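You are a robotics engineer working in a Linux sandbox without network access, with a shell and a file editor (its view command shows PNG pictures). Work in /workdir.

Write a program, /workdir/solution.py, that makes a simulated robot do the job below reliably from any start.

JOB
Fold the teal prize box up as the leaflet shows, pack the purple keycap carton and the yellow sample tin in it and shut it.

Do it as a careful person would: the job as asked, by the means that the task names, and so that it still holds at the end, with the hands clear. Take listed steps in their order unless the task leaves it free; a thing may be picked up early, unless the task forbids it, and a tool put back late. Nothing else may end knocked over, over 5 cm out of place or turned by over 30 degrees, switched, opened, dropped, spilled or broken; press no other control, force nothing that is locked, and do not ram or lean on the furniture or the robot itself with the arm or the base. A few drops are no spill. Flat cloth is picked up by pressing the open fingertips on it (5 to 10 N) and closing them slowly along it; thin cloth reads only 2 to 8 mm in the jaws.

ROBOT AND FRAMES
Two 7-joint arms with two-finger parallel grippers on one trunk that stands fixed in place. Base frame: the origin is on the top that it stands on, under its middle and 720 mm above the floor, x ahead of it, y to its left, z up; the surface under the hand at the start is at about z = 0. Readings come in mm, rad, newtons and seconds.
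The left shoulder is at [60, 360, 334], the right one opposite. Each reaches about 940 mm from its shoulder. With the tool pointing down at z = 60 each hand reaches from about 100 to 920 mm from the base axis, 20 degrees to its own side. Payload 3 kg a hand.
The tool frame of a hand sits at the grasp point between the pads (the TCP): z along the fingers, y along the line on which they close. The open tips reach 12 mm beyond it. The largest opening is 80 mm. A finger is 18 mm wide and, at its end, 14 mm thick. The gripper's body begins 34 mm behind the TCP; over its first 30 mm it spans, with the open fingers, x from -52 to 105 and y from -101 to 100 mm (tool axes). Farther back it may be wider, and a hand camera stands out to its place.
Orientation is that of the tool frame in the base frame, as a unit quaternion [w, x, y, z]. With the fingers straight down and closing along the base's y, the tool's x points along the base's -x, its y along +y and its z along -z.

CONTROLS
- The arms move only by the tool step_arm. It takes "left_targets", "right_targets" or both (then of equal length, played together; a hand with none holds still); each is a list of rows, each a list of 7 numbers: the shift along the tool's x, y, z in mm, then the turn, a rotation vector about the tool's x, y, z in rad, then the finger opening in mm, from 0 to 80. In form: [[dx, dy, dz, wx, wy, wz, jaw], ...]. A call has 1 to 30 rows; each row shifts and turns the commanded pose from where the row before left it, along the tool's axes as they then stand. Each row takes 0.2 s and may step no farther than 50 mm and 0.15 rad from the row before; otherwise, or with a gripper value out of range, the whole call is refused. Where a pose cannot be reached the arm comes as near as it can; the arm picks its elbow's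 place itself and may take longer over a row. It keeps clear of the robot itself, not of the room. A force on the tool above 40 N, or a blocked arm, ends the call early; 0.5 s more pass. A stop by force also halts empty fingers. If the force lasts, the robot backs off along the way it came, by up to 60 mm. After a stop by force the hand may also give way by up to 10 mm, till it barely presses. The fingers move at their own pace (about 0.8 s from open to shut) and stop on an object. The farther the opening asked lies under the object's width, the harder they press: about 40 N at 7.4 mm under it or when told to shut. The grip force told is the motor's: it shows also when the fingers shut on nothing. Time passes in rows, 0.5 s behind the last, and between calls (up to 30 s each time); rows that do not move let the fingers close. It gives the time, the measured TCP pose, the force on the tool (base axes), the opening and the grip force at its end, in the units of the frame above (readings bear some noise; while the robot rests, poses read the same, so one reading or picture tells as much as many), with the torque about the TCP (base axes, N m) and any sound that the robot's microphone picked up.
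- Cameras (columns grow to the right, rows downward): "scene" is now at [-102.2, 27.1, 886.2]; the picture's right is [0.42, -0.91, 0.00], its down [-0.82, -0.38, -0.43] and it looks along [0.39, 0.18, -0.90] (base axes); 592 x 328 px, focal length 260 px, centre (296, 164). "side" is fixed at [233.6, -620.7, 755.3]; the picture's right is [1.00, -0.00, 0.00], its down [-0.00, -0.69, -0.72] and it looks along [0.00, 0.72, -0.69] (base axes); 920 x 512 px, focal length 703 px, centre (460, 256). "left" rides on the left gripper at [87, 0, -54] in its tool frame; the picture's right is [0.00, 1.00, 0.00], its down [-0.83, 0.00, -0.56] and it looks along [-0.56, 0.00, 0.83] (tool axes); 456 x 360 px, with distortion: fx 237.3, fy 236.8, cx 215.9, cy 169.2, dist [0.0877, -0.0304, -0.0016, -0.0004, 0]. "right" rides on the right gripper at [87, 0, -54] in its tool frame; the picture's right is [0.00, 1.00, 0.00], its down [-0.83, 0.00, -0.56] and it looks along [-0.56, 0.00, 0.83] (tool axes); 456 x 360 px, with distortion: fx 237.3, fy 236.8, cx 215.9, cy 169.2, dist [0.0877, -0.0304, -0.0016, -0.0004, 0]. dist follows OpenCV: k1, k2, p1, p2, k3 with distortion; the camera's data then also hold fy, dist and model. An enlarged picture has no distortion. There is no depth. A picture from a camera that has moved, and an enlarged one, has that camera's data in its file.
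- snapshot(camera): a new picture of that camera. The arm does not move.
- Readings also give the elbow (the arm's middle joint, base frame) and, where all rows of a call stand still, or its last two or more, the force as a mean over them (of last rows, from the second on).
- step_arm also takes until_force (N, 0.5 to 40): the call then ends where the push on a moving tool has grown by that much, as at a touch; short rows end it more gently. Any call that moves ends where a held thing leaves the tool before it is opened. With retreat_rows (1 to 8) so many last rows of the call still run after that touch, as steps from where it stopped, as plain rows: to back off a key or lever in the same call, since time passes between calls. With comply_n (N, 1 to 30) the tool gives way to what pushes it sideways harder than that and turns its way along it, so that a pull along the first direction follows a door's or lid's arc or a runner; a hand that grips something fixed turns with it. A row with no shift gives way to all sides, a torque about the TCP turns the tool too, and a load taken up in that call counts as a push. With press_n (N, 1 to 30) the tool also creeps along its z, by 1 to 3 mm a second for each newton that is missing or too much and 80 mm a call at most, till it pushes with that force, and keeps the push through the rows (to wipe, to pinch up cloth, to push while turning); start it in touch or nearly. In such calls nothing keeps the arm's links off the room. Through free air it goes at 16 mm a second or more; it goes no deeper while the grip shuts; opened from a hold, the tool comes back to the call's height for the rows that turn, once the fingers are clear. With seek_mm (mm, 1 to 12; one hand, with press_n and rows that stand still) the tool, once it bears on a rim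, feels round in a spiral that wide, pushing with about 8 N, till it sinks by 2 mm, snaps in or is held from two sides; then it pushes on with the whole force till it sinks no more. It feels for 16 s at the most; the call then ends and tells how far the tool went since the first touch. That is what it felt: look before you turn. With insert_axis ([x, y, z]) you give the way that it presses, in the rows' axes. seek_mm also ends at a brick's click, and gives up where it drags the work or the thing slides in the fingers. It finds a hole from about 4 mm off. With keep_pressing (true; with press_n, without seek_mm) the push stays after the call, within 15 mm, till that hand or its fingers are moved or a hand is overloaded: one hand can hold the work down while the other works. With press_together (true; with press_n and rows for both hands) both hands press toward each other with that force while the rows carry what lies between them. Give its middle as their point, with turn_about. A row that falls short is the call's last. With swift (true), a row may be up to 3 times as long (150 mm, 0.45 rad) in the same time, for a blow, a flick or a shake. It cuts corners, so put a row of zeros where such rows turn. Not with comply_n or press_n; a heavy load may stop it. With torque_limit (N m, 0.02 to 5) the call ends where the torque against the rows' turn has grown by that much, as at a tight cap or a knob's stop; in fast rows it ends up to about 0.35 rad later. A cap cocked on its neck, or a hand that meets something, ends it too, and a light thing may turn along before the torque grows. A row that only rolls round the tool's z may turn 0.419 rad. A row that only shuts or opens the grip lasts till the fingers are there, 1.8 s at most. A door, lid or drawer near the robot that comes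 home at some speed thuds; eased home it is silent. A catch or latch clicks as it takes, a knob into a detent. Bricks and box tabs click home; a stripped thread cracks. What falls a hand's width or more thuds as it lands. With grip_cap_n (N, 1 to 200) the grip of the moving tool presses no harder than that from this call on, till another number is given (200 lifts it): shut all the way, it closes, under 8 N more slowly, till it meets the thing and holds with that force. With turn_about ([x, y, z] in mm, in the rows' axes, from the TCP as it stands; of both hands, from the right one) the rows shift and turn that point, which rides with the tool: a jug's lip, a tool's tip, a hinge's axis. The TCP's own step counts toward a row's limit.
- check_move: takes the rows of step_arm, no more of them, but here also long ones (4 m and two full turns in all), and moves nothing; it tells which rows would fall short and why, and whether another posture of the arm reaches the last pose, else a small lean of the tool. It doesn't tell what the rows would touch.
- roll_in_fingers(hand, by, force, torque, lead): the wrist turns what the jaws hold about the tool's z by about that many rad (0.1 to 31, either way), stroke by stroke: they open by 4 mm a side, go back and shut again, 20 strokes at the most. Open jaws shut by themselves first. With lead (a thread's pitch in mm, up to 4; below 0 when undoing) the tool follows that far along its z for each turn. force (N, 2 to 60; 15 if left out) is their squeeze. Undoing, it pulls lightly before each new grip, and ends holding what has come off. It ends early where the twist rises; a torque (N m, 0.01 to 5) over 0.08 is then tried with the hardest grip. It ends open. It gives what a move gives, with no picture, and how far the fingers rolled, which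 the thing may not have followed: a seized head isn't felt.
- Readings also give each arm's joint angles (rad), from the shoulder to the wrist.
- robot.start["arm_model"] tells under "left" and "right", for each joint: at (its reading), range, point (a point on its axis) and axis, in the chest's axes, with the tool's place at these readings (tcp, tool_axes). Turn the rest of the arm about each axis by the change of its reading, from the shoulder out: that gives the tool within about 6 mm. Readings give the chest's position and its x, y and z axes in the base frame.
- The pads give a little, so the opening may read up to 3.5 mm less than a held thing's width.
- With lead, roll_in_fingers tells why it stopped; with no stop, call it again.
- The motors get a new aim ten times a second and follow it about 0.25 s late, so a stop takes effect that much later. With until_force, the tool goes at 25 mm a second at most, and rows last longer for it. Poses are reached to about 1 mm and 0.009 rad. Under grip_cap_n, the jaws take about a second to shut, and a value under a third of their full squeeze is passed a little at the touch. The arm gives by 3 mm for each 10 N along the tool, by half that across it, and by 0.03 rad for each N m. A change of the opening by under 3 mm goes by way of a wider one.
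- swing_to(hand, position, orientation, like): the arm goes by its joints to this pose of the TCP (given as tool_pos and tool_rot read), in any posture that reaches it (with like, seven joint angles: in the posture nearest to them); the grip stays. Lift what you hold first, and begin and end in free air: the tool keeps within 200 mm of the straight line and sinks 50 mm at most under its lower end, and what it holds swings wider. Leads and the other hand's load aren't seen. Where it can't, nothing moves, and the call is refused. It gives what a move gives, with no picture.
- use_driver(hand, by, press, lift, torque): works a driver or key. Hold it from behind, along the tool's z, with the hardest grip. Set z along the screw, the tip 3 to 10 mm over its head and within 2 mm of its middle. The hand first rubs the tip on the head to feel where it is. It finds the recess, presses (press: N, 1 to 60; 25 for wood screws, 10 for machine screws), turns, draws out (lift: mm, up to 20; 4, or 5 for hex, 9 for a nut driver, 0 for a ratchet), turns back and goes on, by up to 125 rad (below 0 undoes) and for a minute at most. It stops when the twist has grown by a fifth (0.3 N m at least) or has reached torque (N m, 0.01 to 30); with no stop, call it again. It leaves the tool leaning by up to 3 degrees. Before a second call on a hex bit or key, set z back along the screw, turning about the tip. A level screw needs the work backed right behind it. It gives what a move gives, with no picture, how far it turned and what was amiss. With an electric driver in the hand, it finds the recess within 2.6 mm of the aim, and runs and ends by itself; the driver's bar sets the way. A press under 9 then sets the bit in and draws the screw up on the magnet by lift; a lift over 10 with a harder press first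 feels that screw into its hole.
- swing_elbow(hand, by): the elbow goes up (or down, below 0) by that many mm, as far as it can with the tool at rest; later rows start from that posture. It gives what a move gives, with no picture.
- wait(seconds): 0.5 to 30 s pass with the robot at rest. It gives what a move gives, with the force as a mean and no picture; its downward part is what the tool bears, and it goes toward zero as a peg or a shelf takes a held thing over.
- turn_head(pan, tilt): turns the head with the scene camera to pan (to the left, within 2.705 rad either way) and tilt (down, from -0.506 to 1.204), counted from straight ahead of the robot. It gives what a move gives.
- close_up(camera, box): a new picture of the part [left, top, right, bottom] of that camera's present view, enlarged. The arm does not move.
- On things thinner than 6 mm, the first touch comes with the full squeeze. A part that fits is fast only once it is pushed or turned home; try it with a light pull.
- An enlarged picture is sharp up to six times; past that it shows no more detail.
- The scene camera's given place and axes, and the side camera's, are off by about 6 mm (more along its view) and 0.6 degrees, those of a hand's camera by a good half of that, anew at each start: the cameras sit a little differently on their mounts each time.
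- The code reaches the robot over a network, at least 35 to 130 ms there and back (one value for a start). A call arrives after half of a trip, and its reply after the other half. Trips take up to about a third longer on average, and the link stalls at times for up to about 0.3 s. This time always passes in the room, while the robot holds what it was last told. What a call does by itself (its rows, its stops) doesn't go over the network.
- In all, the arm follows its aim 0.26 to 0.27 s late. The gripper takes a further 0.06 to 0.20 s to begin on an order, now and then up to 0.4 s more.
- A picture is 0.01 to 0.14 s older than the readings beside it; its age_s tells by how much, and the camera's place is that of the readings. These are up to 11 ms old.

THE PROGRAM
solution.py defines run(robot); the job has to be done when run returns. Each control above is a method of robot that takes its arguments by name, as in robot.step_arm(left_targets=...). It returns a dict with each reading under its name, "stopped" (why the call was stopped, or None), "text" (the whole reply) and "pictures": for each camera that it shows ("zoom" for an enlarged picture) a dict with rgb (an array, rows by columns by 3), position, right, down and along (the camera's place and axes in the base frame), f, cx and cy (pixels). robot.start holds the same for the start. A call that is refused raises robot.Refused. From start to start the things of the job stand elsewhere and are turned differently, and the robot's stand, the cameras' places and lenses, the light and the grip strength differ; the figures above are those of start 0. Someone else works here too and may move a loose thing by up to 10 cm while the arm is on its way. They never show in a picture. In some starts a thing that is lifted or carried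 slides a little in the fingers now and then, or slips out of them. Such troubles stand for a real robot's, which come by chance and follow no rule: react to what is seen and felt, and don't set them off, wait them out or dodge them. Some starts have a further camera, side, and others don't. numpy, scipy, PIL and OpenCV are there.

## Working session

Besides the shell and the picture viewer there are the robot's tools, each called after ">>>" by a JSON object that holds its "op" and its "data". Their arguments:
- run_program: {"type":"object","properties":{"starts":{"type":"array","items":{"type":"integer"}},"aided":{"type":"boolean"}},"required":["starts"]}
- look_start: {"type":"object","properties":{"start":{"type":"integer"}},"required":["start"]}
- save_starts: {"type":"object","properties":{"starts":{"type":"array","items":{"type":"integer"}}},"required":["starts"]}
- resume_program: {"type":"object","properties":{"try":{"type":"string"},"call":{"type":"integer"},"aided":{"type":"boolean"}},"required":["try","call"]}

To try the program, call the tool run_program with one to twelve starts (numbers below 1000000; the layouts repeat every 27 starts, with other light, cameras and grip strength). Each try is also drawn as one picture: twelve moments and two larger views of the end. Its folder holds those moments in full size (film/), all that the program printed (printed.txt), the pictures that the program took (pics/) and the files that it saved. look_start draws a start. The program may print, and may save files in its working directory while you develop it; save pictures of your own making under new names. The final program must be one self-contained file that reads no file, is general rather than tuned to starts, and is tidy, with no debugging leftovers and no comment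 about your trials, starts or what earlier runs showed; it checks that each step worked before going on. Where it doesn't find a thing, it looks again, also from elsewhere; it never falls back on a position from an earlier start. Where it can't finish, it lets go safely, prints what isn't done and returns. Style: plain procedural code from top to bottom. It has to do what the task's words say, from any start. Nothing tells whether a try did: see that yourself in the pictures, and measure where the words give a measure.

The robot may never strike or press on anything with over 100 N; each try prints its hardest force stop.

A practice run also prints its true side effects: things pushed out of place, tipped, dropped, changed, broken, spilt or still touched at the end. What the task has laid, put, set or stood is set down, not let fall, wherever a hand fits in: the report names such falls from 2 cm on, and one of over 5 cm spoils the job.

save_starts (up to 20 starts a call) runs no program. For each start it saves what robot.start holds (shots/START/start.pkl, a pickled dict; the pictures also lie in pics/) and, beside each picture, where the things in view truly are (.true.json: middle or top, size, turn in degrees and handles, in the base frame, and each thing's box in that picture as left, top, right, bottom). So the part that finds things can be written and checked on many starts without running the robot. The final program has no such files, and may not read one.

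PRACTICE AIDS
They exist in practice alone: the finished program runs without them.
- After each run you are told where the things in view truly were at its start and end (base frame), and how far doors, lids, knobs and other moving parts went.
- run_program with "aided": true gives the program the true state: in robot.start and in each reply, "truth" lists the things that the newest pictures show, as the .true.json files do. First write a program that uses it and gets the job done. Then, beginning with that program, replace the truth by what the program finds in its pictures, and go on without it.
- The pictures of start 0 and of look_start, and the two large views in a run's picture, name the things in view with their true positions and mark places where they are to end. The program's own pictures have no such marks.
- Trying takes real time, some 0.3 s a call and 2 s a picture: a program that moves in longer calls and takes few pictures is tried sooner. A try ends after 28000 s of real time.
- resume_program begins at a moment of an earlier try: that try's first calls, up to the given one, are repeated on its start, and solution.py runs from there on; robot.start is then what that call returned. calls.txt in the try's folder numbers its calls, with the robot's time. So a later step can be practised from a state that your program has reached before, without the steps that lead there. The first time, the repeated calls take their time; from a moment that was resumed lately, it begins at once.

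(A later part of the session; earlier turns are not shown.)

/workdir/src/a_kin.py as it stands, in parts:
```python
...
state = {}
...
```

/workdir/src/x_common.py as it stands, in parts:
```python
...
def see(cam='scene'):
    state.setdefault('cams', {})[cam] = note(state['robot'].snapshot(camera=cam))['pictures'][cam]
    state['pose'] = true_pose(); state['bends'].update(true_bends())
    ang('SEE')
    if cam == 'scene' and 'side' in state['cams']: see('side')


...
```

```bash
cd /workdir && cat src/a_kin.py src/b_box.py src/c_move.py
```

```text
import re

import cv2
import numpy as np
from scipy import ndimage, sparse
from scipy.sparse import csgraph
from scipy.spatial.transform import Rotation

# Lengths are in mm. Folding angles and leans are in degrees, all other angles in radians.

UP = np.array([0., 0., 1.])
HANDS = ('left', 'right')
OTHER = {'left': 'right', 'right': 'left'}
state = {}


class Trouble(Exception):
    """A step did not work."""


def turned(axis, degrees):
    return Rotation.from_rotvec(np.radians(degrees) * np.asarray(axis, float)).as_matrix()


def wrapped(angle):
    return (angle + np.pi) % (2 * np.pi) - np.pi


# ---------------------------------------------------------------- the arms

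MIRROR = {'right': np.array([1., 1., 1.]), 'left': np.array([1., -1., 1.])}
SHOULDER = np.array([60., -360., 334.])
LOW = np.array([-2.862, -1.728, -2.862, 0.105, -2.862, -0.576, -3.648])
HIGH = np.array([2.862, 1.728, 2.862, 3.037, 2.862, 3.124, 2.077])
LINKS = np.array([[0, 0, 0], [0, 0, 0], [82.5, 0, 316], [-82.5, 0, 384], [0, 0, 0], [-88, 0, 107], [0, 0, 100.]])
BALLS = [np.array(link, float) for link in (
    [(0, -70, 0, 62), (0, -15, 0, 62)],
    [(0, 70, 0, 62), (0, 0, 105, 60), (0, 0, 170, 60)],
    [(0, 0, 230, 60), (40, 25, 280, 56), (82, 55, 316, 56)],
    [(0, -55, 0, 56), (-45, -20, 50, 58), (-82, 0, 105, 58)],
    [(0, 0, -220, 57), (0, 35, -165, 48), (0, 70, -110, 40), (0, 82, -58, 40), (0, 80, 0, 50), (0, 30, 0, 50)],
    [(0, -8, 0, 48), (-45, 0, 0, 48), (-86, 0, -36, 47), (-88, 0, 20, 47)],
    [(0, 0, -38, 48), (0, 0, 5, 46), (0, -72, 38, 35), (0, -28, 38, 35), (0, 28, 38, 35), (0, 72, 38, 35),
     (86, 0, 40, 25), (55, 0, 12, 24), (-35, 0, 38, 23), (0, -20, 82, 20), (0, 20, 82, 20), (0, 0, 100, 14)])]
RADII = np.concatenate([link[:, 3] for link in BALLS])
FIRST_FREE, FIRST_WRIST, FIRST_HAND = 5, 15, 21
WIDE = RADII + 7 * (np.arange(len(RADII)) <= FIRST_HAND)
TIP = 12.2
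PAD = np.array([8.6, 14.5])
BODY = np.array([[[-24, -101, -100], [24, 101, -34]], [[-52, -20, -80], [-24, 20, -44]],
                 [[75, -24, -90], [105, 24, -45]], [[24, -20, -110], [75, 20, -70]]], float)


def spin(R, angle, about_z):
    c, s = np.cos(angle)[..., None], np.sin(angle)[..., None]
    x, y, z = R[..., 0], R[..., 1], R[..., 2]
    axes = [c * x + s * y, c * y - s * x, z] if about_z else [c * x - s * z, y, c * z + s * x]
    return np.stack(np.broadcast_arrays(*axes), -1)


def chain(hand, q):
    """Tool position, tool axes, covering balls and Jacobian at joint angles q."""
    m = MIRROR[hand]
    R = np.broadcast_to(np.eye(3), q.shape[:-1] + (3, 3))
    p = np.broadcast_to(SHOULDER, q.shape[:-1] + (3,))
    pivots, axes, balls = [], [], []
    for i in range(7):
        pivots.append(p)
        axes.append(R[..., 1 if i % 2 else 2])
        R = spin(R, q[..., i], i % 2 == 0)
        balls.append(p[..., None, :] + BALLS[i][:, :3] @ R.swapaxes(-1, -2))
        p = p + R @ LINKS[i]
    axes = np.stack(axes, -2) * m
    lever = (p[..., None, :] - np.stack(pivots, -2)) * m / 1000
    jacobian = np.concatenate([np.cross(axes, lever), axes], -1).swapaxes(-1, -2) * m[1]
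    return p * m, R * m * m[:, None], np.concatenate(balls, -2) * m, jacobian


def posture(hand, p, R, twist):
    """Joint angles for a tool pose; twist swings the forearm out of the plane through the shoulder."""
    m = MIRROR[hand]
    R = R * m * m[:, None]
    d = p * m - 207 * R[..., 2] - SHOULDER
    q7 = np.arctan2((d * R[..., 1]).sum(-1), -(d * R[..., 0]).sum(-1)) + twist
    q7 = wrapped(q7 + np.pi / 4) - np.pi / 4
    R6 = spin(R, -q7, True)
    w = np.einsum('...i,...ij->...j', d + 88 * R6[..., 0], R6)
    bend = ((w * w).sum(-1) - 326.59 ** 2 - 392.76 ** 2) / (2 * 326.59 * 392.76)
    q4 = 0.467 + np.arccos(np.clip(bend, -1, 1))
    wx = 82.5 * np.cos(q4) - 316 * np.sin(q4) - 82.5
    wz = 82.5 * np.sin(q4) + 316 * np.cos(q4) + 384
    q5 = np.arcsin(np.clip(-w[..., 1] / wx, -1, 1))
    q6 = (np.arctan2(np.cos(q5) * wx, wz) - np.arctan2(w[..., 0], w[..., 2]) + 2) % (2 * np.pi) - 2
    R3 = spin(spin(spin(R6, -q6, False), -q5, True), -q4, False)
    both = [np.stack([np.arctan2(s * R3[..., 1, 2], s * R3[..., 0, 2]), s * np.arccos(np.clip(R3[..., 2, 2], -1, 1)),
                      np.arctan2(s * R3[..., 2, 1], -s * R3[..., 2, 0]), q4, q5, q6, q7], -1) for s in (1, -1)]
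    wound = [np.abs(q[..., [0, 2]]).max(-1) for q in both]
    q = np.where((wound[0] <= wound[1])[..., None], *both)
    return np.where(((np.abs(bend) < 0.97) & (np.abs(q5) < 1.4))[..., None], q, 9.)


def slack(q):
    """How far the joints are from their ends, as a rough distance at the tool."""
    return 250 * np.minimum(q - LOW, HIGH - q).min(-1)


def follow(hand, q, p, R):
    """Joint angles that the arm takes when it steps from q to a nearby tool pose."""
    for _ in range(3):
        p0, R0, _, jacobian = chain(hand, q)
        E = R @ R0.swapaxes(-1, -2)
        turn = np.stack([E[..., 2, 1] - E[..., 1, 2], E[..., 0, 2] - E[..., 2, 0], E[..., 1, 0] - E[..., 0, 1]], -1) / 2
        error = np.concatenate([(p - p0) / 1000, turn], -1)[..., None]
        back = jacobian.swapaxes(-1, -2)
        q = q + (back @ np.linalg.solve(jacobian @ back + 1e-4 * np.eye(6), error))[..., 0]
    return q


def tool(camera_side, lean=(0, 0, 0)):
    """Fingers down, camera toward camera_side, wrist leaning toward lean by its length in degrees."""
    x = np.asarray(camera_side, float)
    return turned(np.cross(UP, lean), 1) @ np.column_stack([x, np.cross(-UP, x), -UP])


def tip_at(point, R, jaw=0., toward=None):
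    """Tool position that puts the fingertips' lowest part at point, with their middle or their leading edge."""
    corners = np.array([[x * PAD[0], y * (PAD[1] + jaw / 2), TIP] for x in (-1, 1) for y in (-1, 1)]) @ R.T
    offset = np.append(corners.mean(0)[:2], corners[:, 2].min())
    if toward is not None:
        offset = offset + toward * ((corners - offset) @ toward).max()
    return point - offset


# ---------------------------------------------------------------- the box
# Box axes: u across, v toward the lid, from the middle of the floor. A pose is x, y and the direction of u.

def whole(half):
    return half + [(-u, v) for u, v in half[::-1]]


def panel(parent, outward, crease, outline):
    outline = np.array([(u, v, 0.) for u, v in outline])
    outward = np.array([*outward, 0.])
    rim = [np.linspace(a, b, int(np.linalg.norm(b - a) / 14) + 2)[:-1] for a, b in zip(outline, np.roll(outline, -1, 0))]
    along = np.cross(outward, UP)
    middle = ((outline @ along).max() + (outline @ along).min()) / 2
    return {'parent': parent, 'out': outward, 'axis': along, 'hinge': outward * crease + along * middle + 1.5 * UP,
            'reach': (outline @ outward).max() - crease, 'outline': outline + 1.5 * UP,
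            'rim': np.concatenate(rim) + 1.5 * UP}


PANELS = {
    'floor': panel(None, (0, 1), 0, whole([(89.5, -76.5), (89.5, 76.5)])),
    'front wall': panel('floor', (0, -1), 76.5, whole([(89, -129.5), (89, -76.5)])),
    'wall top': panel('front wall', (0, -1), 129.5, whole([(86, -136.3), (86, -129.5)])),
    'inner wall': panel('wall top', (0, -1), 136.3, whole([(83, -185), (86, -136.3)])),
    'back wall': panel('floor', (0, 1), 76.5, whole([(89, 76.5), (89, 129.6)])),
    'lid': panel('back wall', (0, 1), 129.6, whole([(85, 129.6), (85, 272.7)])),
    'lid flap': panel('lid', (0, 1), 272.7, whole([(80, 272.7), (68, 316)]))}
for sign, word in ((1, 'right'), (-1, 'left')):
    PANELS[word + ' side'] = panel('floor', (sign, 0), 89.5, [
        (sign * u, v) for u, v in ((89.5, -73), (142.5, -73), (142.5, 73), (89.5, 73))])
    PANELS[word + ' lid wing'] = panel('lid', (sign, 0), 85, [
        (sign * u, v) for u, v in ((85, 135), (100, 143), (117, 161), (128.5, 185), (128.5, 247), (85, 264))])
    for end, place in ((-1, ' front ear'), (1, ' back ear')):
        PANELS[word + place] = panel(word + ' side', (0, end), 73, [
            (sign * u, end * v) for u, v in ((92, 73), (139.5, 73), (139.5, 112), (130, 131.5), (92, 131.5))])


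def panel_frames(bends):
    """For each panel, the turn and shift that take it from the flat sheet to its place under these folding angles."""
    frames = {'floor': (np.eye(3), np.zeros(3))}
    for name, part in PANELS.items():
        if part['parent']:
            R, t = frames[part['parent']]
            F = turned(part['axis'], bends.get(name, 0.))
            frames[name] = R @ F, t + R @ (part['hinge'] - F @ part['hinge'])
    return frames


def rim_points(bends, without=()):
    return np.concatenate([PANELS[name]['rim'] @ R.T + t for name, (R, t) in panel_frames(bends).items()
                           if name not in without])


def pose_axes(pose):
    pose = np.asarray(pose)
    return spin(np.broadcast_to(np.eye(3), pose.shape[:-1] + (3, 3)), pose[..., 2], True)


def placed(pose, points):
    """Points in box axes, put into the base frame for one pose or for many."""
    pose = np.asarray(pose)
    moved = np.reshape(points, (-1, 3)) @ pose_axes(pose).swapaxes(-1, -2) + (pose * [1, 1, 0])[..., None, :]
    return moved.reshape(pose.shape[:-1] + np.shape(points))


def on_box(p, R):
    """A tool pose in box axes, put into the base frame."""
    return placed(state['pose'], p), pose_axes(state['pose']) @ R


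# ---------------------------------------------------------------- moving

def note(reply):
    state['reply'] = reply
    return reply


def reading(hand, name):
    return np.array(state['reply'][hand + '_' + name], float)


def tool_pose(hand):
    return reading(hand, 'tool_pos'), Rotation.from_quat(np.roll(reading(hand, 'tool_rot'), -1)).as_matrix()


def aim(hand):
    return state['aim'][hand]


def stepped(poses, step, turn):
    """Fill in a list of tool poses so that no step is longer than given."""
    path = [poses[0]]
    for (p0, R0), (p1, R1) in zip(poses, poses[1:]):
        twist = Rotation.from_matrix(R0.T @ R1).as_rotvec()
        count = int(max(np.linalg.norm(p1 - p0) / step, np.linalg.norm(twist) / turn) + 0.999) or 1
        path += [(p0 + (p1 - p0) * k, R0 @ Rotation.from_rotvec(twist * k).as_matrix())
                 for k in np.arange(1, count + 1) / count]
    return path


def move(hand, way, jaw=None, step=40., turn=0.13, **manner):
    """Move through positions or poses (position, axes). Returns True if a touch ended the move; fails on other stops."""
    poses = [aim(hand)]
    for goal in way:
        poses.append(goal if isinstance(goal, tuple) else (goal, poses[-1][1]))
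    path = stepped(poses, step, turn)
    if jaw is not None:
        state['jaw'][hand] = float(jaw)
    while len(path) > 1:
        part, path = path[:31], path[30:]
        rows = [[*(R0.T @ (p1 - p0)).tolist(), *Rotation.from_matrix(R0.T @ R1).as_rotvec().tolist(), state['jaw'][hand]]
                for (p0, R0), (p1, R1) in zip(part, part[1:])]
        reply = note(state['robot'].step_arm(**{hand + '_targets': rows}, **manner))
        p, R = part[-1]
        seen = tool_pose(hand)
        if reply['stopped'] or 'out of reach' in reply['text']:
            row = re.search(r'row (\d+)', str(reply['stopped']))
            touched = bool(row) and 'until_force' in manner and 'line' in reply['stopped']
            state['aim'][hand] = seen
            if not touched:
                trace_move(hand, seen[0], reply)  #D
                raise Trouble('the %s hand was stopped or fell short' % hand)
            (p0, R), (p1, _) = part[int(row.group(1)) - 1:int(row.group(1)) + 1]
            line = (p1 - p0) / max(np.linalg.norm(p1 - p0), 1e-6)
            state['aim'][hand] = p0 + line * ((seen[0] - p0) @ line), R
            trace_move(hand, aim(hand)[0], reply)  #D
            return True
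        if 'press_n' in manner:
            p = np.append(p[:2], seen[0][2])
        state['aim'][hand] = p, R
        trace_move(hand, p, reply)  #D
    return False


def stay(hand, rows, **manner):
    move(hand, [aim(hand)[0]] * rows, **manner)


def settle(hand):
    """In free air the hand is where it was told to be; take that up again if the count has drifted."""
    p, R = tool_pose(hand)
    if np.linalg.norm(p - aim(hand)[0]) > 1.6:
        state['aim'][hand] = p, aim(hand)[1]


def lower(hand, p, R, jaw=None):
    """Come down onto a pose from above, slowing down toward the end."""
    move(hand, [(p + 32 * UP, R), p + 20 * UP], jaw)
    settle(hand)
    move(hand, [p + 10 * UP, p + 3 * UP, p])


def rise(hand, height=None):
    """Lift the hand straight up. The first step is long enough to take any pressure off at once."""
    p = aim(hand)[0]
    top = np.append(p[:2], max(HOVER if height is None else height, p[2] + 30))
    move(hand, [p + 25 * UP, top])
    settle(hand)
    if aim(hand)[0][2] < top[2] - 4:
        move(hand, [top])


def swing(hand, q):
    """Go to a posture by the joints. Returns False if the robot refuses."""
    robot = state['robot']
    p, R = chain(hand, q)[:2]
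    try:
        reply = note(robot.swing_to(hand=hand, position=p.tolist(), like=q.tolist(),
                                    orientation=np.roll(Rotation.from_matrix(R).as_quat(), 1).tolist()))
    except robot.Refused:
        log('  REFUSED swing', hand, q.round(2).tolist(), p)  #D
        return False
    state['aim'][hand] = p, R
    trace_swing(hand, q, reply)  #D
    if reply['stopped'] or np.linalg.norm(tool_pose(hand)[0] - p) > 6:
        state['aim'][hand] = tool_pose(hand)
        raise Trouble('the %s arm did not get to its place' % hand)
    return True
```

```bash
cd /workdir && cat src/d_plan.py src/e_steps.py
```

```text
# ---------------------------------------------------------------- planning

CELL = 10.
CORNER = np.array([-400., -900., 0.])
SHAPE = (135, 181, 75)
CELLS = CORNER + CELL * np.stack(np.meshgrid(*map(np.arange, SHAPE[:2]), 0, indexing='ij'), -1)[:, :, 0]
GRID = [np.arange(40., 561, 20), np.arange(-440., 501, 20), np.radians(np.arange(-180., 180, 10))]
POSES = np.stack(np.meshgrid(*GRID, indexing='ij'), -1)
HOVER = 105.
TWISTS = np.array([0., 0.35, -0.35, 0.7, -0.7, 1.05, -1.05])
ROOMY = 22.
HOME = np.array([-0.55, -0.3, 0., 2.2, 0., 1.25, -0.5])


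def lookup(field, points):
    index = (points - CORNER)[..., :field.ndim] / CELL
    return ndimage.map_coordinates(field, np.moveaxis(index, -1, 0), order=1, mode='nearest')


def least_over_grid(field, points):
    """For each pose of the grid, the least value of a map under these points of the box."""
    fine = ndimage.zoom(field, [(2 * n - 1) / n for n in field.shape], order=1)
    rows, columns = (np.round((GRID[i] - CORNER[i]) * 2 / CELL).astype(int) for i in (0, 1))
    least = np.empty(POSES.shape[:3])
    for i, yaw in enumerate(GRID[2]):
        shift = np.round(placed([0, 0, yaw], points) * 2 / CELL).astype(int)
        least[..., i] = fine[np.clip(rows[:, None, None] + shift[:, 0], 0, fine.shape[0] - 1),
                             np.clip(columns[:, None] + shift[:, 1], 0, fine.shape[1] - 1)].min(-1)
    return least


def map_room(heights, table):
    """Turn a map of the things' heights and of the table top into distances, with the robot's stand added."""
    z = CELL * np.arange(SHAPE[2])
    x, y = CELLS[..., 0, None], CELLS[..., 1, None]
    pole = np.hypot(x + 0.2 * np.maximum(z - 130, 0), y) < np.where(z <= 130, 56, 36)
    feet = (np.hypot(x - np.clip(x, -20, 60), np.abs(y) - 360) < 78) & (z < 280)
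    shoulders = np.sqrt((x - SHOULDER[0]) ** 2 + (np.abs(y) + SHOULDER[1]) ** 2 + (z - SHOULDER[2]) ** 2) < 100
    things = (z < heights[..., None]) & (heights[..., None] > 0)
    state['space'] = (CELL * ndimage.distance_transform_edt(~(things | pole | feet | shoulders)) - CELL / 2).astype('f4')
    state['stand'] = signed_distance((pole | feet)[..., 0])
    state['ground'] = signed_distance(heights > 0)
    state['table'] = -signed_distance(table)


def signed_distance(inside):
    return CELL * np.where(inside, 0.5 - ndimage.distance_transform_edt(inside), ndimage.distance_transform_edt(~inside) - 0.5)


def ball_gap(a, b, ra=WIDE, rb=WIDE):
    """Smallest gap between two sets of balls."""
    square = (a * a).sum(-1)[..., :, None] + (b * b).sum(-1)[..., None, :] - 2 * a @ b.swapaxes(-1, -2)
    return (np.sqrt(np.maximum(square, 0)) - ra[:, None] - rb).min((-1, -2))


def freedom(hand, q):
    """The room that an arm has toward its joints' ends, the things around and itself, and its balls."""
    balls = chain(hand, q)[2]
    around = (lookup(state['space'], balls[..., FIRST_FREE:, :]) - RADII[FIRST_FREE:]).min(-1)
    above = (balls[..., FIRST_FREE:FIRST_WRIST + 6, 2] - RADII[FIRST_FREE:FIRST_WRIST + 6]).min(-1) - 55
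    own = ball_gap(balls[..., :FIRST_FREE, :], balls[..., FIRST_WRIST:, :], RADII[:FIRST_FREE], RADII[FIRST_WRIST:])
    return np.min([slack(q), around, above, own], 0), balls


def body_gap(p, R, points):
    """Gap between the gripper's body and points or the table, in the same axes."""
    local = (points - p) @ R
    outside = np.maximum(BODY[:, 0] - local[:, None], local[:, None] - BODY[:, 1]).max(-1).min()
    return min(outside, p[2] + np.minimum(BODY[:, 0] * R[2], BODY[:, 1] * R[2]).sum(-1).min())


def ways(hand, options, poses, keep):
    """For each box pose, the best few postures in which an arm can go through the key poses of one of the options."""
    p = placed(poses, np.array([[key[0] for key in option['keys']] for option in options]))
    R = pose_axes(poses)[:, None, None] @ np.array([[key[1] for key in option['keys']] for option in options])
    hand_balls = p[..., None, :] + (BALLS[6][:, :3] - LINKS[6]) @ R.swapaxes(-1, -2)
    near = (lookup(state['space'], hand_balls) - BALLS[6][:, 3]).min((-1, -2))
    on_table = lookup(state['table'], placed(poses, np.array([option['spot'] for option in options])))
    which, choice = np.nonzero((near > 0) & (on_table > 25))
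    q = posture(hand, p[which, choice][:, None], R[which, choice][:, None], TWISTS[:, None])
    fair = (slack(q).min(-1) > 8) & (np.abs(np.diff(q[..., [4, 5, 6]], axis=-2)).max((-1, -2), initial=0) < 1.2)
    pair, twist = np.nonzero(fair & (np.cumsum(fair, 1) <= (7 if len(poses) == 1 else 3)))
    q, which, choice = q[pair, twist], which[pair], choice[pair]
    for k in range(1, q.shape[1] if len(poses) == 1 else 0):
        goal = p[which, choice, k], R[which, choice, k]
        halfway = follow(hand, q[:, k - 1], (p[which, choice, k - 1] + goal[0]) / 2, goal[1])
        q[:, k] = follow(hand, halfway, *goal)
    room, balls = freedom(hand, q)
    room = room.min(-1)
    liking = np.array([option.get('cost', 0.) for option in options])[choice] + 3 * np.abs(TWISTS[twist])
    order = np.lexsort((liking - np.minimum(room, ROOMY), which))
    best = {}
    for i in order[room[order] > 0]:
        if len(best.setdefault(which[i], [])) < keep:
            best[which[i]].append(i)
    return {n: {'room': room[i], 'cost': liking[i], 'q': q[i], 'balls': balls[i], 'choice': choice[i]} for n, i in best.items()}


def assignments(step, poses):
    """For each box pose, the best way to share a step between the arms: a score and each role's hand, option and posture."""
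    results = [(-99., None)] * len(poses)
    keep = 80 if len(poses) == 1 else 16
    for worker in HANDS:
        working = ways(worker, step['worker'], poses, keep // 2)
        open_poses = sorted(working)
        if not open_poses:
            continue
        holding = ways(OTHER[worker], step['holder'], poses[open_poses], keep)
        for i, held in holding.items():
            n = open_poses[i]
            work = working[n]
            a, b = held['balls'][:, None], work['balls'][None]
            gaps = np.minimum(ball_gap(a[:, :, -1:], b).min(-1), ball_gap(a[:, :, 0], b[:, :, 0]))
            room = np.minimum(np.minimum(held['room'][:, None], work['room']), gaps)
            score = np.where(room > 2, np.minimum(room, ROOMY) - 0.5 * (held['cost'][:, None] + work['cost']), -99)
            h, w = np.unravel_index(score.argmax(), score.shape)
            if score[h, w] > results[n][0]:
                results[n] = score[h, w], {
                    'room': room[h, w],
                    'holder': dict(step['holder'][held['choice'][h]], hand=OTHER[worker], q=held['q'][h]),
                    'worker': dict(step['worker'][work['choice'][w]], hand=worker, q=work['q'][w])}
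    return results


def joints(hand):
    return reading(hand, 'joint angles')


def travel(hand, goal):
    """Take an arm by its joints to a posture, clear of the things, the box and the other arm."""
    start = joints(hand)
    if np.abs(goal - start).max() < 0.02:
        return
    other = chain(OTHER[hand], joints(OTHER[hand]))[2]
    box = rim_points(state['bends'])
    box = placed(state['pose'], box[box[:, 2] > 70][::2]) if (box[:, 2] > 70).any() else None
    random = np.random.default_rng(len(state['reply']['text']))
    share = np.linspace(0, 1, 15)[:, None]

    def room_along(routes):
        q = routes[:, :-1, None] + share * np.diff(routes, axis=1)[:, :, None]
        room, balls = freedom(hand, q)
        room = np.min([room, ball_gap(balls, other), (balls[..., 2] - RADII).min(-1) - 62], 0)
        if box is not None:
            room = np.minimum(room, ball_gap(balls, box, RADII, np.full(len(box), 8.)))
        room = room.reshape(len(routes), -1)
        done = np.cumsum(np.abs(np.diff(q.reshape(len(routes), -1, 7), axis=1, prepend=q[:, 0, :1])).max(-1), 1)
        wanted = np.minimum(np.minimum(room[:, :1] - 3 + 60 * done, room[:, -1:] - 3 + 60 * (done[:, -1:] - done)), 25)
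        return (room - wanted).min(1), done[:, -1]

    routes = np.array([[start, goal]])
    for attempt in range(9):
        spare, length = room_along(routes)
        if spare.max() > -2 * attempt:
            route = routes[np.where(spare > -2 * attempt, length, np.inf).argmin()]
            if all(swing(hand, q) for q0, q1 in zip(route, route[1:])
                   for q in np.linspace(q0, q1, int(np.abs(q1 - q0).max() / 1.4) + 2)[1:]):
                return
            start = joints(hand)
        lifted = [follow(hand, q, chain(hand, q)[0] + UP * random.uniform(0, 130, (90, 1)), chain(hand, q)[1])
                  for q in (np.tile(start, (90, 1)), np.tile(goal, (90, 1)))]
        pull = random.uniform(0, 1, (90, 1)) * min(attempt, 1)
        middle = (1 - pull) * (lifted[0] + lifted[1]) / 2 + pull * HOME + random.normal(0, 0.12 * attempt, (90, 7))
        routes = np.stack([np.tile(start, (90, 1)), lifted[0], middle, lifted[1], np.tile(goal, (90, 1))], 1)
    raise Trouble('the %s arm has no free way' % hand)


def park(*hands):
    for hand in hands:
        travel(hand, HOME)


# ---------------------------------------------------------------- what each step asks of the two hands

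U, V = np.eye(3)[:2]
HOLD_JAW = 76.
LEAN = 20.


def hovering(p, R):
    return np.append(p[:2], max(HOVER, p[2] + 45)), R


def holder_options(spots, away, bends, facings, leans=(0, 15, 28, 42)):
    """Ways to press the card onto the table with open fingertips, leaning away from the other hand."""
    walls = rim_points(bends)
    options = []
    for spot in spots:
        for facing in facings:
            for lean in leans:
                R = tool(facing, away * lean)
                p = tip_at(spot + 3 * UP, R, HOLD_JAW)
                if abs(R[2, 1]) < 0.01 and body_gap(p, R, walls) > 2:
                    options.append({'keys': [hovering(p, R), (p, R)], 'spot': spot, 'cost': lean / 6})
    return options


def against(part, angle, R, lap):
    """Tool position that puts the closed fingertips behind a panel that stands at this angle, lap below its edge."""
    out = part['out']
    lean = np.degrees(np.arcsin(-R[:, 2] @ out))
    ray, back = (turned(part['axis'], angle) @ d for d in (out, -UP))
    edge = part['hinge'] + part['reach'] * ray + 1.5 * back
    corner = edge + lap * (R[:, 2] if angle < 90 - lean else -ray)
    corner = corner + back * max(0, 2 * PAD[0] * np.sin(np.radians(angle + lean - 180)))
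    return corner - TIP * R[:, 2] + PAD[0] * np.cross(part['axis'], R[:, 2])


def flat_step(name, peak, bends):
    """Lift a flat panel by its edge and push it over."""
    part = PANELS[name]
    out, side = part['out'], part['axis']
    middle = part['hinge'] * [1, 1, 0] + (16 * V if 'wing' in name else 0)
    part = dict(part, hinge=middle + 1.5 * UP, reach=108.5 if name == 'front wall' else part['reach'])
    depth = middle @ out - (PANELS[part['parent']]['outline'] @ out).min()
    spots = [middle - out * d for d in (depth - 13, depth - 36, depth - 60)]
    workers = []
    for facing in (out, -out):
        upright, leaning = tool(facing), tool(facing, out * LEAN)
        p = tip_at(middle + out * (part['reach'] + 6), upright, toward=-out)
        keys = [hovering(p, upright), (p, upright), (against(part, 50, upright, 0) - 5 * out, upright), (against(part, 25, leaning, 10), leaning),
                (against(part, peak, leaning, 15), leaning)]
        workers.append({'keys': keys, 'spot': p * [1, 1, 0], 'facing': facing, 'part': part, 'peak': peak})
    return {'holder': holder_options(spots, -out, bends, (out, -out)), 'worker': workers}


def far_holders(bends, toward):
    """Ways to hold the sheet by its lid end (toward 1) or its front end (toward -1)."""
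    options = []
    for v in ((150, 200, 250) if toward > 0 else (-150, -172)):
        options += holder_options([v * V], toward * V, bends, (V, -V), (0, 15, 30))
        for sign in (1, -1):
            for u in (0, 55) if toward > 0 else ():
                options += holder_options([max(v, 185) * V + sign * u * U], sign * U, bends, (U, -U), (0, 25))
    return options


def ear_step(name, bends):
    part = PANELS[name]
    sign, end = np.sign(part['hinge'][0]), np.sign(part['hinge'][1])
    corner = np.array([sign * 95., end * 73., 24.])
    workers = []
    for yaw in range(0, 360, 45):
        R = tool(turned(UP, yaw) @ U)
        keys = [(tip_at(corner + offset, R), R) for offset in ((sign * 30, end * 38, 0), (-sign * 42, -end * 32, 0))]
        workers.append({'keys': [hovering(*keys[0]), *keys, hovering(*keys[1])], 'spot': np.zeros(3),
                        'name': name, 'sign': sign, 'end': end, 'cost': 2. * (yaw % 90 > 0)})
    return {'holder': far_holders(bends, -end), 'worker': workers}


def front_step(bends):
    workers = []
    for facing in (U, -U):
        R = tool(facing)
        keys = [(tip_at(np.array([0., v, z]), R), R) for v, z in ((-215, 8), (-120, 80), (-71, 18))]
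        workers.append({'keys': [hovering(*keys[0]), *keys, hovering(*keys[2])], 'spot': np.zeros(3)})
    return {'holder': far_holders(bends, 1), 'worker': workers}


# ---------------------------------------------------------------- where the box can go

def pose_distance(a, b):
    return np.sqrt(((a - b)[..., :2] ** 2).sum(-1) + (200 * wrapped((a - b)[..., 2])) ** 2)


def box_room(least, bends):
    """Gap between the box and the things around, the robot's stand and the table's edge."""
    rim = rim_points(bends)[::2]
    return np.min([least(state['ground'], rim), least(state['table'], PANELS['floor']['outline'] * 0.6 + 25 * V),
                   least(state['stand'], np.vstack([rim[rim[:, 2] > 4], np.zeros(3)]))], 0)


def room_at(poses, bends):
    return box_room(lambda field, points: lookup(field, placed(poses, points)).min(-1), bends)


def grips(bends):
    """Ways to pinch a panel that stands up, as a handle to slide the box by."""
    walls = rim_points(bends)
    options = []
    for name, shifts in (('left side', (0, 40, -40)), ('right side', (0, 40, -40)), ('left lid wing', (15,)),
                         ('right lid wing', (15,)), ('lid flap', (0, 45, -45)), ('front wall', (0, 50, -50))):
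        if not 60 < bends.get(name, 0) < 125:
            continue
        part, (F, t) = PANELS[name], panel_frames({name: max(bends[name], 90)})[name]
        lean = -part['out'] * max(bends[name] - 90, 0)
        for shift in shifts:
            point = part['hinge'] + part['out'] * (part['reach'] - 9) + shift * np.abs(part['axis'])
            p = F @ point + t + (3.4 * V if name == 'front wall' else 0)
            for facing in (part['axis'], -part['axis']):
                R = tool(facing, lean)
                if body_gap(p, R, walls) > 2:
                    options.append({'keys': [hovering(p, R), (p, R)], 'spot': np.zeros(3), 'name': name,
                                    'cost': abs(shift) / 20 + 4 * ('lid' in name)})
    return options or pressing_grips()


def pressing_grips():
    """Ways to drag the flat sheet by pressing on one of its small panels, which turn best under the fingers."""
    options = []
    for u, v, jaw, cost in ((99, 203, 76, 0), (116, 102, 26, 8), (116, -102, 26, 8), (116, 0, 76, 20)):
        for spot in (np.array([u, v, 3.]), np.array([-u, v, 3.])):
            for facing, lean in ((U, 0), (-U, 0), (U, 20), (-U, 20), (U, -25), (-U, -25)):
                R = tool(facing, facing * lean)
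                p = tip_at(spot, R, jaw)
                options.append({'keys': [hovering(p, R), (p, R)], 'spot': spot, 'jaw': jaw, 'cost': cost + abs(lean) / 8})
    return options


def pose_graph(bends):
    """Effort of sliding the box from its pose to each pose of the grid, the way back from each, and the room there."""
    room = box_room(least_over_grid, bends)
    handles = [least_over_grid(state['space'][..., 9] - 36, p + BALLS[6][2:9, :3] * [1, 1, 0] @ R.T)
               for p, R in (option['keys'][1] for option in grips(bends))]
    price = 1 + np.clip(20 - room, 0, None) ** 2 / 40 + (np.clip(12 - np.max(handles, 0), 0, None) if handles else 0)
    index = np.arange(room.size).reshape(room.shape)
    links = []
    for shift in np.argwhere(np.ones((3, 3, 3)))[14:] - 1:
        target = np.roll(index, -shift, (0, 1, 2))
        inside = (np.abs(POSES.reshape(-1, 3)[target] - POSES)[..., :2].max(-1) < 30) & (np.minimum(room, room.flat[target]) > -15)
        length = np.linalg.norm(shift * [20, 20, 35])
        links.append((length * (price + price.flat[target])[inside] / 2, index[inside], target[inside]))
    apart = pose_distance(POSES, state['pose'])
    near = apart < 42
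    links.append((apart[near] * price[near] + 1e-3, np.full(near.sum(), room.size), index[near]))
    weight, a, b = map(np.concatenate, zip(*links))
    graph = sparse.csr_matrix((weight, (a, b)), shape=(room.size + 1,) * 2)
    effort, before = csgraph.dijkstra(graph, directed=False, indices=room.size, return_predecessors=True)
    return effort[:-1], before[:-1], room.ravel()


def way_to(goal, before):
    """A smoothed row of poses from the box's pose to a pose of the grid."""
    way = []
    while goal < len(before):
        way.insert(0, POSES.reshape(-1, 3)[goal])
        goal = before[goal]
    way = np.array([state['pose'], *way])
    way[:, 2] = np.unwrap(way[:, 2])
    way[1:-1] = (way[:-2] + 2 * way[1:-1] + way[2:]) / 4
    return way
```

```bash
cd /workdir && cat src/f_do.py src/dbg.py src/truth_room.py src/x_common.py src/x_exp.py mk.sh lg.sh
```

```text
# ---------------------------------------------------------------- working on the box

def at(point):
    return placed(state['pose'], point)


def toward(direction):
    return pose_axes(state['pose']) @ direction


def touch(hand, shift, force=2.):
    """Move slowly until something is felt; returns where the tool then is."""
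    if not move(hand, [aim(hand)[0] + shift], step=0.8, until_force=force):
        raise Trouble('the %s hand felt nothing where it should have' % hand)
    return tool_pose(hand)[0]


def take_places(plan):
    """Bring both hands over their work and press the card down with the holding one."""
    holder, worker = plan['holder'], plan['worker']
    order = [(holder, HOLD_JAW), (worker, 0)]
    order.sort(key=lambda pair: -ball_gap(chain(pair[0]['hand'], pair[0]['q'][0])[2], chain(OTHER[pair[0]['hand']], HOME)[2]))
    plan['order'] = [role['hand'] for role, _ in order]
    for role, jaw in order:
        travel(role['hand'], role['q'][0])
        move(role['hand'], [on_box(*role['keys'][0])], jaw)
    hand = holder['hand']
    p, R = on_box(*holder['keys'][1])
    lower(hand, p + 4 * UP, R)
    touch(hand, -11 * UP, 3)
    stay(hand, 6, press_n=26, insert_axis=(-R[2]).tolist(), keep_pressing=True)


def leave_places(plan):
    for role in (plan['worker'], plan['holder']):
        rise(role['hand'], role['keys'][0][0][2])
    park(*plan['order'][::-1])


def feel_edge(hand, p, R, out):
    """From p beside the card, find the table and then the card's edge. Returns the tool's place at the edge, just over the table."""
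    lower(hand, p + 3 * UP, R)
    table = touch(hand, -10 * UP)[2]
    p = np.append(aim(hand)[0][:2], table + 1.2)
    move(hand, [p, p - out, p - out])
    p[2] += np.clip(table + 1.2 - tool_pose(hand)[0][2], -1, 1)
    move(hand, [p - 1.5 * out])
    felt = touch(hand, -13 * out)
    return aim(hand)[0] + UP * np.clip(table + 0.8 - felt[2], -1, 0.5)


def fold_flat(plan):
    """Lever a flat panel up by its edge, get the fingers behind it, and push it over as far as planned."""
    role = plan['worker']
    hand, part, peak = role['hand'], role['part'], role['peak']
    out, reach = toward(part['out']), part['reach']
    p, R = on_box(*role['keys'][1])
    edge = feel_edge(hand, p, R, out)
    error = out * ((edge - p) @ out + 6)
    log('    edge error', error @ out)  #D

    def pin(angle, squeeze):
        ray, back = (toward(turned(part['axis'], angle) @ d) for d in (part['out'], -UP))
        return edge + (reach - squeeze) * ray + 1.5 * (back + UP) - reach * out

    lifted = min(peak, 50)
    move(hand, [pin(0, squeeze) for squeeze in (2, 4, SQUEEZE, SQUEEZE)])
    move(hand, [pin(angle, SQUEEZE + angle / 50) for angle in (1, 2.5, 5, 8, 11, 15)])
    ang('15')  #D
    move(hand, [pin(angle, SQUEEZE + angle / 50) for angle in np.linspace(19, lifted, 9)])
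    ang('lifted')  #D
    rest = 0.65 * (lifted - 16)
    move(hand, [pin(angle, (angle - lifted) * 0.2) for angle in np.linspace(lifted, rest, 5)] + [pin(rest, -6) + 3 * out])
    ang('rest')  #D
    if peak == lifted:
        return
    leaning = role['keys'][3][1]

    def behind(angle, lap, gap=0.):
        p, R = on_box(against(part, angle, leaning, lap), leaning)
        return p + error + gap * out, R

    move(hand, [behind(rest, 8, 7), behind(rest, 8, 2)], step=8)
    move(hand, [behind(angle, np.interp(angle, [rest, 60], [8, 15]), -1) for angle in np.arange(rest, 70, 4)])
    ang('70')  #D
    move(hand, [behind(angle, 15) for angle in (*np.arange(74, peak - 3, 6), peak)])
    note(state['robot'].wait(seconds=5))
    ang('peak')  #D
    move(hand, [behind(angle, 15) for angle in np.linspace(peak, 0.65 * (peak - 16) - 12, 7)] + [behind(0.65 * (peak - 16) - 12, 15, 8)])
    move(hand, [(aim(hand)[0] + 40 * UP, R)])
    ang('done')  #D


SQUEEZE = 6.


def best_grip(way):
    """The hand, grip and posture that take the box farthest along a row of poses."""
    options = grips(state['bends'])
    best = (-99., None)
    for hand in HANDS:
        found = ways(hand, options, way[:1], 80).get(0)
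        if found is None:
            continue
        other = chain(OTHER[hand], HOME)[2]
        p, R = (np.array([options[i]['keys'][1][k] for i in found['choice']]) for k in (0, 1))
        spots = np.array([options[i]['spot'] for i in found['choice']])
        q, room = found['q'][:, 1], np.minimum(found['room'], ROOMY)
        for count, pose in enumerate(way[1:], 2):
            q = follow(hand, q, placed(pose, p), pose_axes(pose) @ R)
            free, balls = freedom(hand, q)
            room = np.min([room, free, ball_gap(balls, other), lookup(state['table'], placed(pose, spots)) - 20], 0)
            lifted = freedom(hand, follow(hand, q, placed(pose, p) + 70 * UP, pose_axes(pose) @ R))[0]
            score = 40 * count / len(way) + 10 * (count == len(way)) + np.minimum(room, lifted) - found['cost'] / 2
            score[np.minimum(room, lifted) < 3] = -99
            i = score.argmax()
            if score[i] > best[0]:
                best = score[i], dict(options[found['choice'][i]], hand=hand, q=found['q'][i], way=way[:count])
    if best[1] is None:
        raise Trouble('no hand can take hold of the box to slide it')
    return best[1]


def slide(way):
    """Slide the box some way along a row of poses, by a standing panel or, while it is flat, by pressing on it."""
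    flat = 'jaw' in grips(state['bends'])[0]
    role = best_grip(way[:6] if flat else way)
    hand, way, (p, R) = role['hand'], role['way'], role['keys'][1]
    log('SLIDE', hand, role.get('name', role['spot']), len(way), way[-1] * [1, 1, 57.3])  #D
    park(OTHER[hand])
    travel(hand, role['q'][0])
    move(hand, [on_box(*role['keys'][0])], role.get('jaw', 40))
    if flat:
        lower(hand, *on_box(p + 4 * UP, R))
        touch(hand, -11 * UP)
        press = {'press_n': 15, 'insert_axis': (-R[2]).tolist()}
        stay(hand, 3, **press)
        p = p + UP * (aim(hand)[0][2] - p[2])
        state['pose'] = way[-1].copy()
        for pose in way[1:]:
            move(hand, [(np.append(placed(pose, p)[:2], aim(hand)[0][2]), pose_axes(pose) @ R)], step=4, turn=0.03, **press)
    else:
        move(hand, [on_box(p - depth * R[:, 2], R) for depth in (30, 10, 3, 0)])
        move(hand, [aim(hand)[0]] * 5, 0, grip_cap_n=25)
        ang('pinched')  #D
        poses = [(placed(pose, p + 2 * UP), pose_axes(pose) @ R) for pose in way]
        move(hand, poses + [poses[-1][0] - 2 * UP] * 2, step=25, turn=0.1)
        state['pose'] = way[-1].copy()
        move(hand, [aim(hand)[0]] * 3, 30, grip_cap_n=200)
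    rise(hand)
    ang('let go')  #D


def fold_ear(plan):
    """Sweep an ear round its crease with the closed fingertips."""
    role = plan['worker']
    hand, sign, end = role['hand'], role['sign'], role['end']
    R = role['keys'][0][1]
    name = role['name']

    def behind(angle, gap=0.):
        side = np.interp(angle, [0, 60, 110, 160], [state['bends'][name.split()[0] + ' side'], 84, 78, 68])
        F, t = panel_frames({name.split()[0] + ' side': side, name: angle})[name]
        normal = F @ -UP
        flat = normal * [1, 1, 0] / np.linalg.norm(normal[:2])
        line = [F @ np.array([sign * u, end * (73 + 36), 0.]) + t for u in (92, 139.5)]
        low = line[0] + (line[1] - line[0]) * np.clip((24 - line[0][2]) / (line[1][2] - line[0][2]), 0, 1)
        point = min(low, line[1], key=lambda p: -p @ flat)
        return on_box(tip_at(np.append(point[:2], 24.) + gap * flat, R, toward=-flat), R)

    lower(hand, *behind(0, 8))
    for part in ((0, 60), (60, 110), (110, 160)):
        move(hand, [behind(angle) for angle in np.arange(part[0], part[1] + 1, 10)], step=8)
        ang(part[1])  #D
    stay(hand, 3)
    move(hand, [behind(angle) for angle in np.arange(150, 59, -15)], step=15)
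    ang('done')  #D


# ---- debugging layer
import time
np.set_printoptions(precision=1, suppress=True, linewidth=200)
LOG = open('log.txt', 'w')
FULL = open('full.txt', 'w')
TRUE = {}
def log(*a): print(*a, file=LOG, flush=True)
_note = note
def note(reply):
    print(reply['text'], '\n', file=FULL, flush=True)
    for t in reply.get('truth') or []: TRUE[t['name'].replace('teal prize box', '').strip()] = t
    return _note(reply) if 'left_tool_pos' in reply else reply
def true_bends():
    return {n: t['now'] for n, t in TRUE.items() if 'now' in t}
def true_pose():
    b = TRUE['']; return np.array([b['centre'][0], b['centre'][1], np.radians(b['yaw'])])
def angles():
    if '' not in TRUE: return ''
    return ' '.join(f"{''.join(w[0] for w in n.split()).upper()}={a:.0f}" for n, a in sorted(true_bends().items()) if abs(a) > 0.4) + ' @' + str([TRUE[''].get(k) for k in ('centre', 'yaw', 'tilt')]).replace('.0', '')
def trace_move(hand, p, reply):
    B = pose_axes(state.get('pose', np.zeros(3))).T; m = tool_pose(hand)[0]; c = state.get('pose', np.zeros(3)) * [1, 1, 0]
    extra = [l[:130] for l in reply['text'].split('\n') if l and not l.startswith(('left_', 'right_', 'chest', 'head', 't:', 'stopped', 'stops so', 'left joints', 'right joints')) and 'changed by as' not in l]
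    stop = 'STOP ' + str(reply['stopped'])[11:70] if reply['stopped'] else ''
    log(f"  t{reply['t']:.0f} {hand[0]}", B @ (m - c), 'e', B @ (m - p), 'F', B @ reading(hand, 'contact_force'), 'j', reply[hand + '_opening'], stop, extra or '')
def trace_swing(hand, q, reply):
    d = np.abs(joints(hand) - q).max()
    log(f"  t{reply['t']:.0f} {hand[0]} swing dq {d:.2f} e", tool_pose(hand)[0] - aim(hand)[0], reply['stopped'] or '')
def ang(text=''): log('    >', text, angles())
def proj(p, X):
    d = np.array(X, float) - p['position']; z = d @ p['along']
    return p['cx'] + p['f'] * (d @ p['right']) / z, p['cy'] + p['f'] * (d @ p['down']) / z
def peek(cam, point, w=60):
    if cam not in state.setdefault('cams', {}): state['cams'][cam] = note(state['robot'].snapshot(camera=cam))['pictures'][cam]
    u, v = proj(state['cams'][cam], placed(state['pose'], np.array(point, float)))
    H, W = {'side': (512, 920), 'scene': (328, 592)}[cam]
    u = np.clip(u, w, W - w); v = np.clip(v, w * .556, H - w * .556)
    note(state['robot'].close_up(camera=cam, box=[float(b) for b in (u - w, v - w * .555, u + w, v + w * .555)]))


def true_room(things, family):
    heights = np.zeros(SHAPE[:2]); x, y = CELLS[..., 0], CELLS[..., 1]
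    def local(c, yaw):
        a = np.radians(yaw); return (x - c[0]) * np.cos(a) + (y - c[1]) * np.sin(a), -(x - c[0]) * np.sin(a) + (y - c[1]) * np.cos(a)
    def rect(c, yaw, size, h):
        u, v = local(c, yaw); np.maximum(heights, h * ((abs(u) < size[0] / 2 + 3) & (abs(v) < size[1] / 2 + 3)), out=heights)
    def blob(c, r, h):
        np.maximum(heights, h * np.sqrt(np.clip(1 - (np.hypot(x - c[0], y - c[1]) / r) ** 4, 0, 1)), out=heights)
    def leaflet(c, yaw):
        u, v = local(c, yaw); np.maximum(heights, np.clip((v + 102) * 2.7, 0, 270) * ((abs(u) < 215) & (v < 100)), out=heights)
    for n in ('purple keycap carton', 'yellow sample tin'):
        if n in things and things[n]['centre'][2] > 13.5: rect(things[n]['centre'], things[n]['yaw'], things[n]['size'], 25)
    if 'prizes board' in things: rect(things['prizes board']['centre'], things['prizes board']['yaw'], (160, 160), 8)
    elif 'yellow sample tin' in things: rect((np.array(things['purple keycap carton']['centre']) + things['yellow sample tin']['centre']) / 2, things['yellow sample tin']['yaw'], (160, 160), 8)
    if family == 'B':
        blob(things['orange t-shirt']['centre'] if 'orange t-shirt' in things else (361, -240), 120, 95)
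        leaflet((-10, -228), 135); table = (x + y < 721) & (x - y < 1150)
    else:
        leaflet(things['leaflet']['centre'], things['leaflet']['yaw'])
        e, d = (0, 0) if family == 'A' else (50, 350)
        blob((308 + e, 318 + d), 122, 95); blob((556 + e, -639 + d), 125, 95); rect((314 + e, -626 + d), 0, (244, 220), 22)
        table = (x > -110 + e) & (x < 700 + e) & (y < 650 + d) & (y > -900)
    return heights, table
FAMILY = {s: 'A' for s in (4, 5, 7, 8, 9, 10, 12, 13, 14, 15, 16, 24, 25)} | {s: 'C' for s in (1, 18, 22, 23, 26)} | {s: 'B' for s in (0, 2, 3, 6, 11, 17, 19, 20, 21)}


def begin(robot, start):
    import json
    state['robot'] = robot
    note(robot.start)
    state['aim'] = {hand: tool_pose(hand) for hand in HANDS}
    state['jaw'] = {hand: float(np.clip(round(reading(hand, 'opening').item()), 0, 80)) for hand in HANDS}
    things = {}
    for c in ['scene', 'side', 'left', 'right']:
        for t in json.load(open(f'/workdir/shots/{start}/pics/000_{c}.true.json'))['things']: things[t['name']] = t
    map_room(*true_room(things, FAMILY[start]))
    state['bends'] = true_bends()
    state['pose'] = np.array([*things['teal prize box']['centre'][:2], np.radians(things['teal prize box']['yaw'])])
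    if '' in TRUE: state['pose'] = true_pose()


def see(cam='scene'):
    state.setdefault('cams', {})[cam] = note(state['robot'].snapshot(camera=cam))['pictures'][cam]
    state['pose'] = true_pose(); state['bends'].update(true_bends())
    ang('SEE')
    if cam == 'scene' and 'side' in state['cams']: see('side')


def find_place(steps, limit=500):
    effort, before, room = pose_graph(state['bends'])
    free = np.nonzero((room > 10) & np.isfinite(effort))[0]
    free = np.random.default_rng(0).permutation(free)[:limit]
    total = np.full(len(free), 99.)
    for step in steps:
        s = np.array([r[0] for r in assignments(step, POSES.reshape(-1, 3)[free])])
        total = np.minimum(total, s); free, total = free[total > 0], total[total > 0]
    k = np.argmax(total - effort[free] / 150); log('PLACE', POSES.reshape(-1, 3)[free[k]] * [1, 1, 57.3], total[k], effort[free[k]], len(free))
    return free[k]


def bring(goal):
    for _ in range(8):
        if pose_distance(POSES.reshape(-1, 3)[goal], state['pose']) < 14: return
        slide(way_to(goal, pose_graph(state['bends'])[1])); park(*HANDS); see()


def do(step, act):
    score, plan = assignments(step, state['pose'][None])[0]
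    log('PLAN', act.__name__, round(score), {r: (plan[r]['hand'], plan[r]['spot'], plan[r]['keys'][1][1][:, 0], plan[r]['keys'][1][1][:, 2]) for r in ('holder', 'worker')}, plan['room'].round())
    take_places(plan); act(plan); leave_places(plan); see()


def run(robot):
    begin(robot, 23)
    see(); see('side')
    b = state['bends']
    for n in ('right front ear', 'left front ear', 'right back ear', 'left back ear'):
        step = ear_step(n, b)
        if assignments(step, state['pose'][None])[0][0] < 8: bring(find_place([step]))
        do(step, fold_ear)
#!/bin/sh
cd /workdir/src; cat a_kin.py b_box.py c_move.py d_plan.py e_steps.py f_do.py dbg.py truth_room.py x_common.py x_exp.py > ../solution.py; python3 -m py_compile ../solution.py
#!/bin/sh
# $1 = filter level: 0 all, 1 no travel lines
cat $(./last.sh)/log.txt | sed 's/the force on the tool passed its limit.*/FORCE40/; s/ hand out of reach, approached as far as the arm can//; s/STOP.*changed by as.*/TOUCH/; s/array//g; s/  */ /g' | grep -v "swing dq 0.0" | if [ "$1" = 1 ]; then grep -Ev '^ t[0-9]+ . \[.*F \[ ?-?[01]\.[0-9]? +-?[01]\.[0-9]? +-?[01]\.[0-9]? ?\] j [0-9.]+ *(TOUCH)?$' ; else cat; fi | cut -c1-${2:-170}
```

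```bash
cd /workdir && python3 - <<'E'
import re
s=open('src/x_exp.py').read()
s=s.replace("    see(); see('side')\n    b = state['bends']","    state['bends'] = {'right side': 81, 'left side': 82, 'front wall': 4}\n    see(); see('side')\n    b = state['bends']")
open('src/x_exp.py','w').write(s)
E
./mk.sh; cat src/x_exp.py; ls runs | tail -5; ls pics | head -30
```

```text
def run(robot):
    begin(robot, 23)
    state['bends'] = {'right side': 81, 'left side': 82, 'front wall': 4}
    see(); see('side')
    b = state['bends']
    for n in ('right front ear', 'left front ear', 'right back ear', 'left back ear'):
        step = ear_step(n, b)
        if assignments(step, state['pose'][None])[0][0] < 8: bring(find_place([step]))
        do(step, fold_ear)
026_start23
027_start23
028_start23
029_start23
030_start23
```

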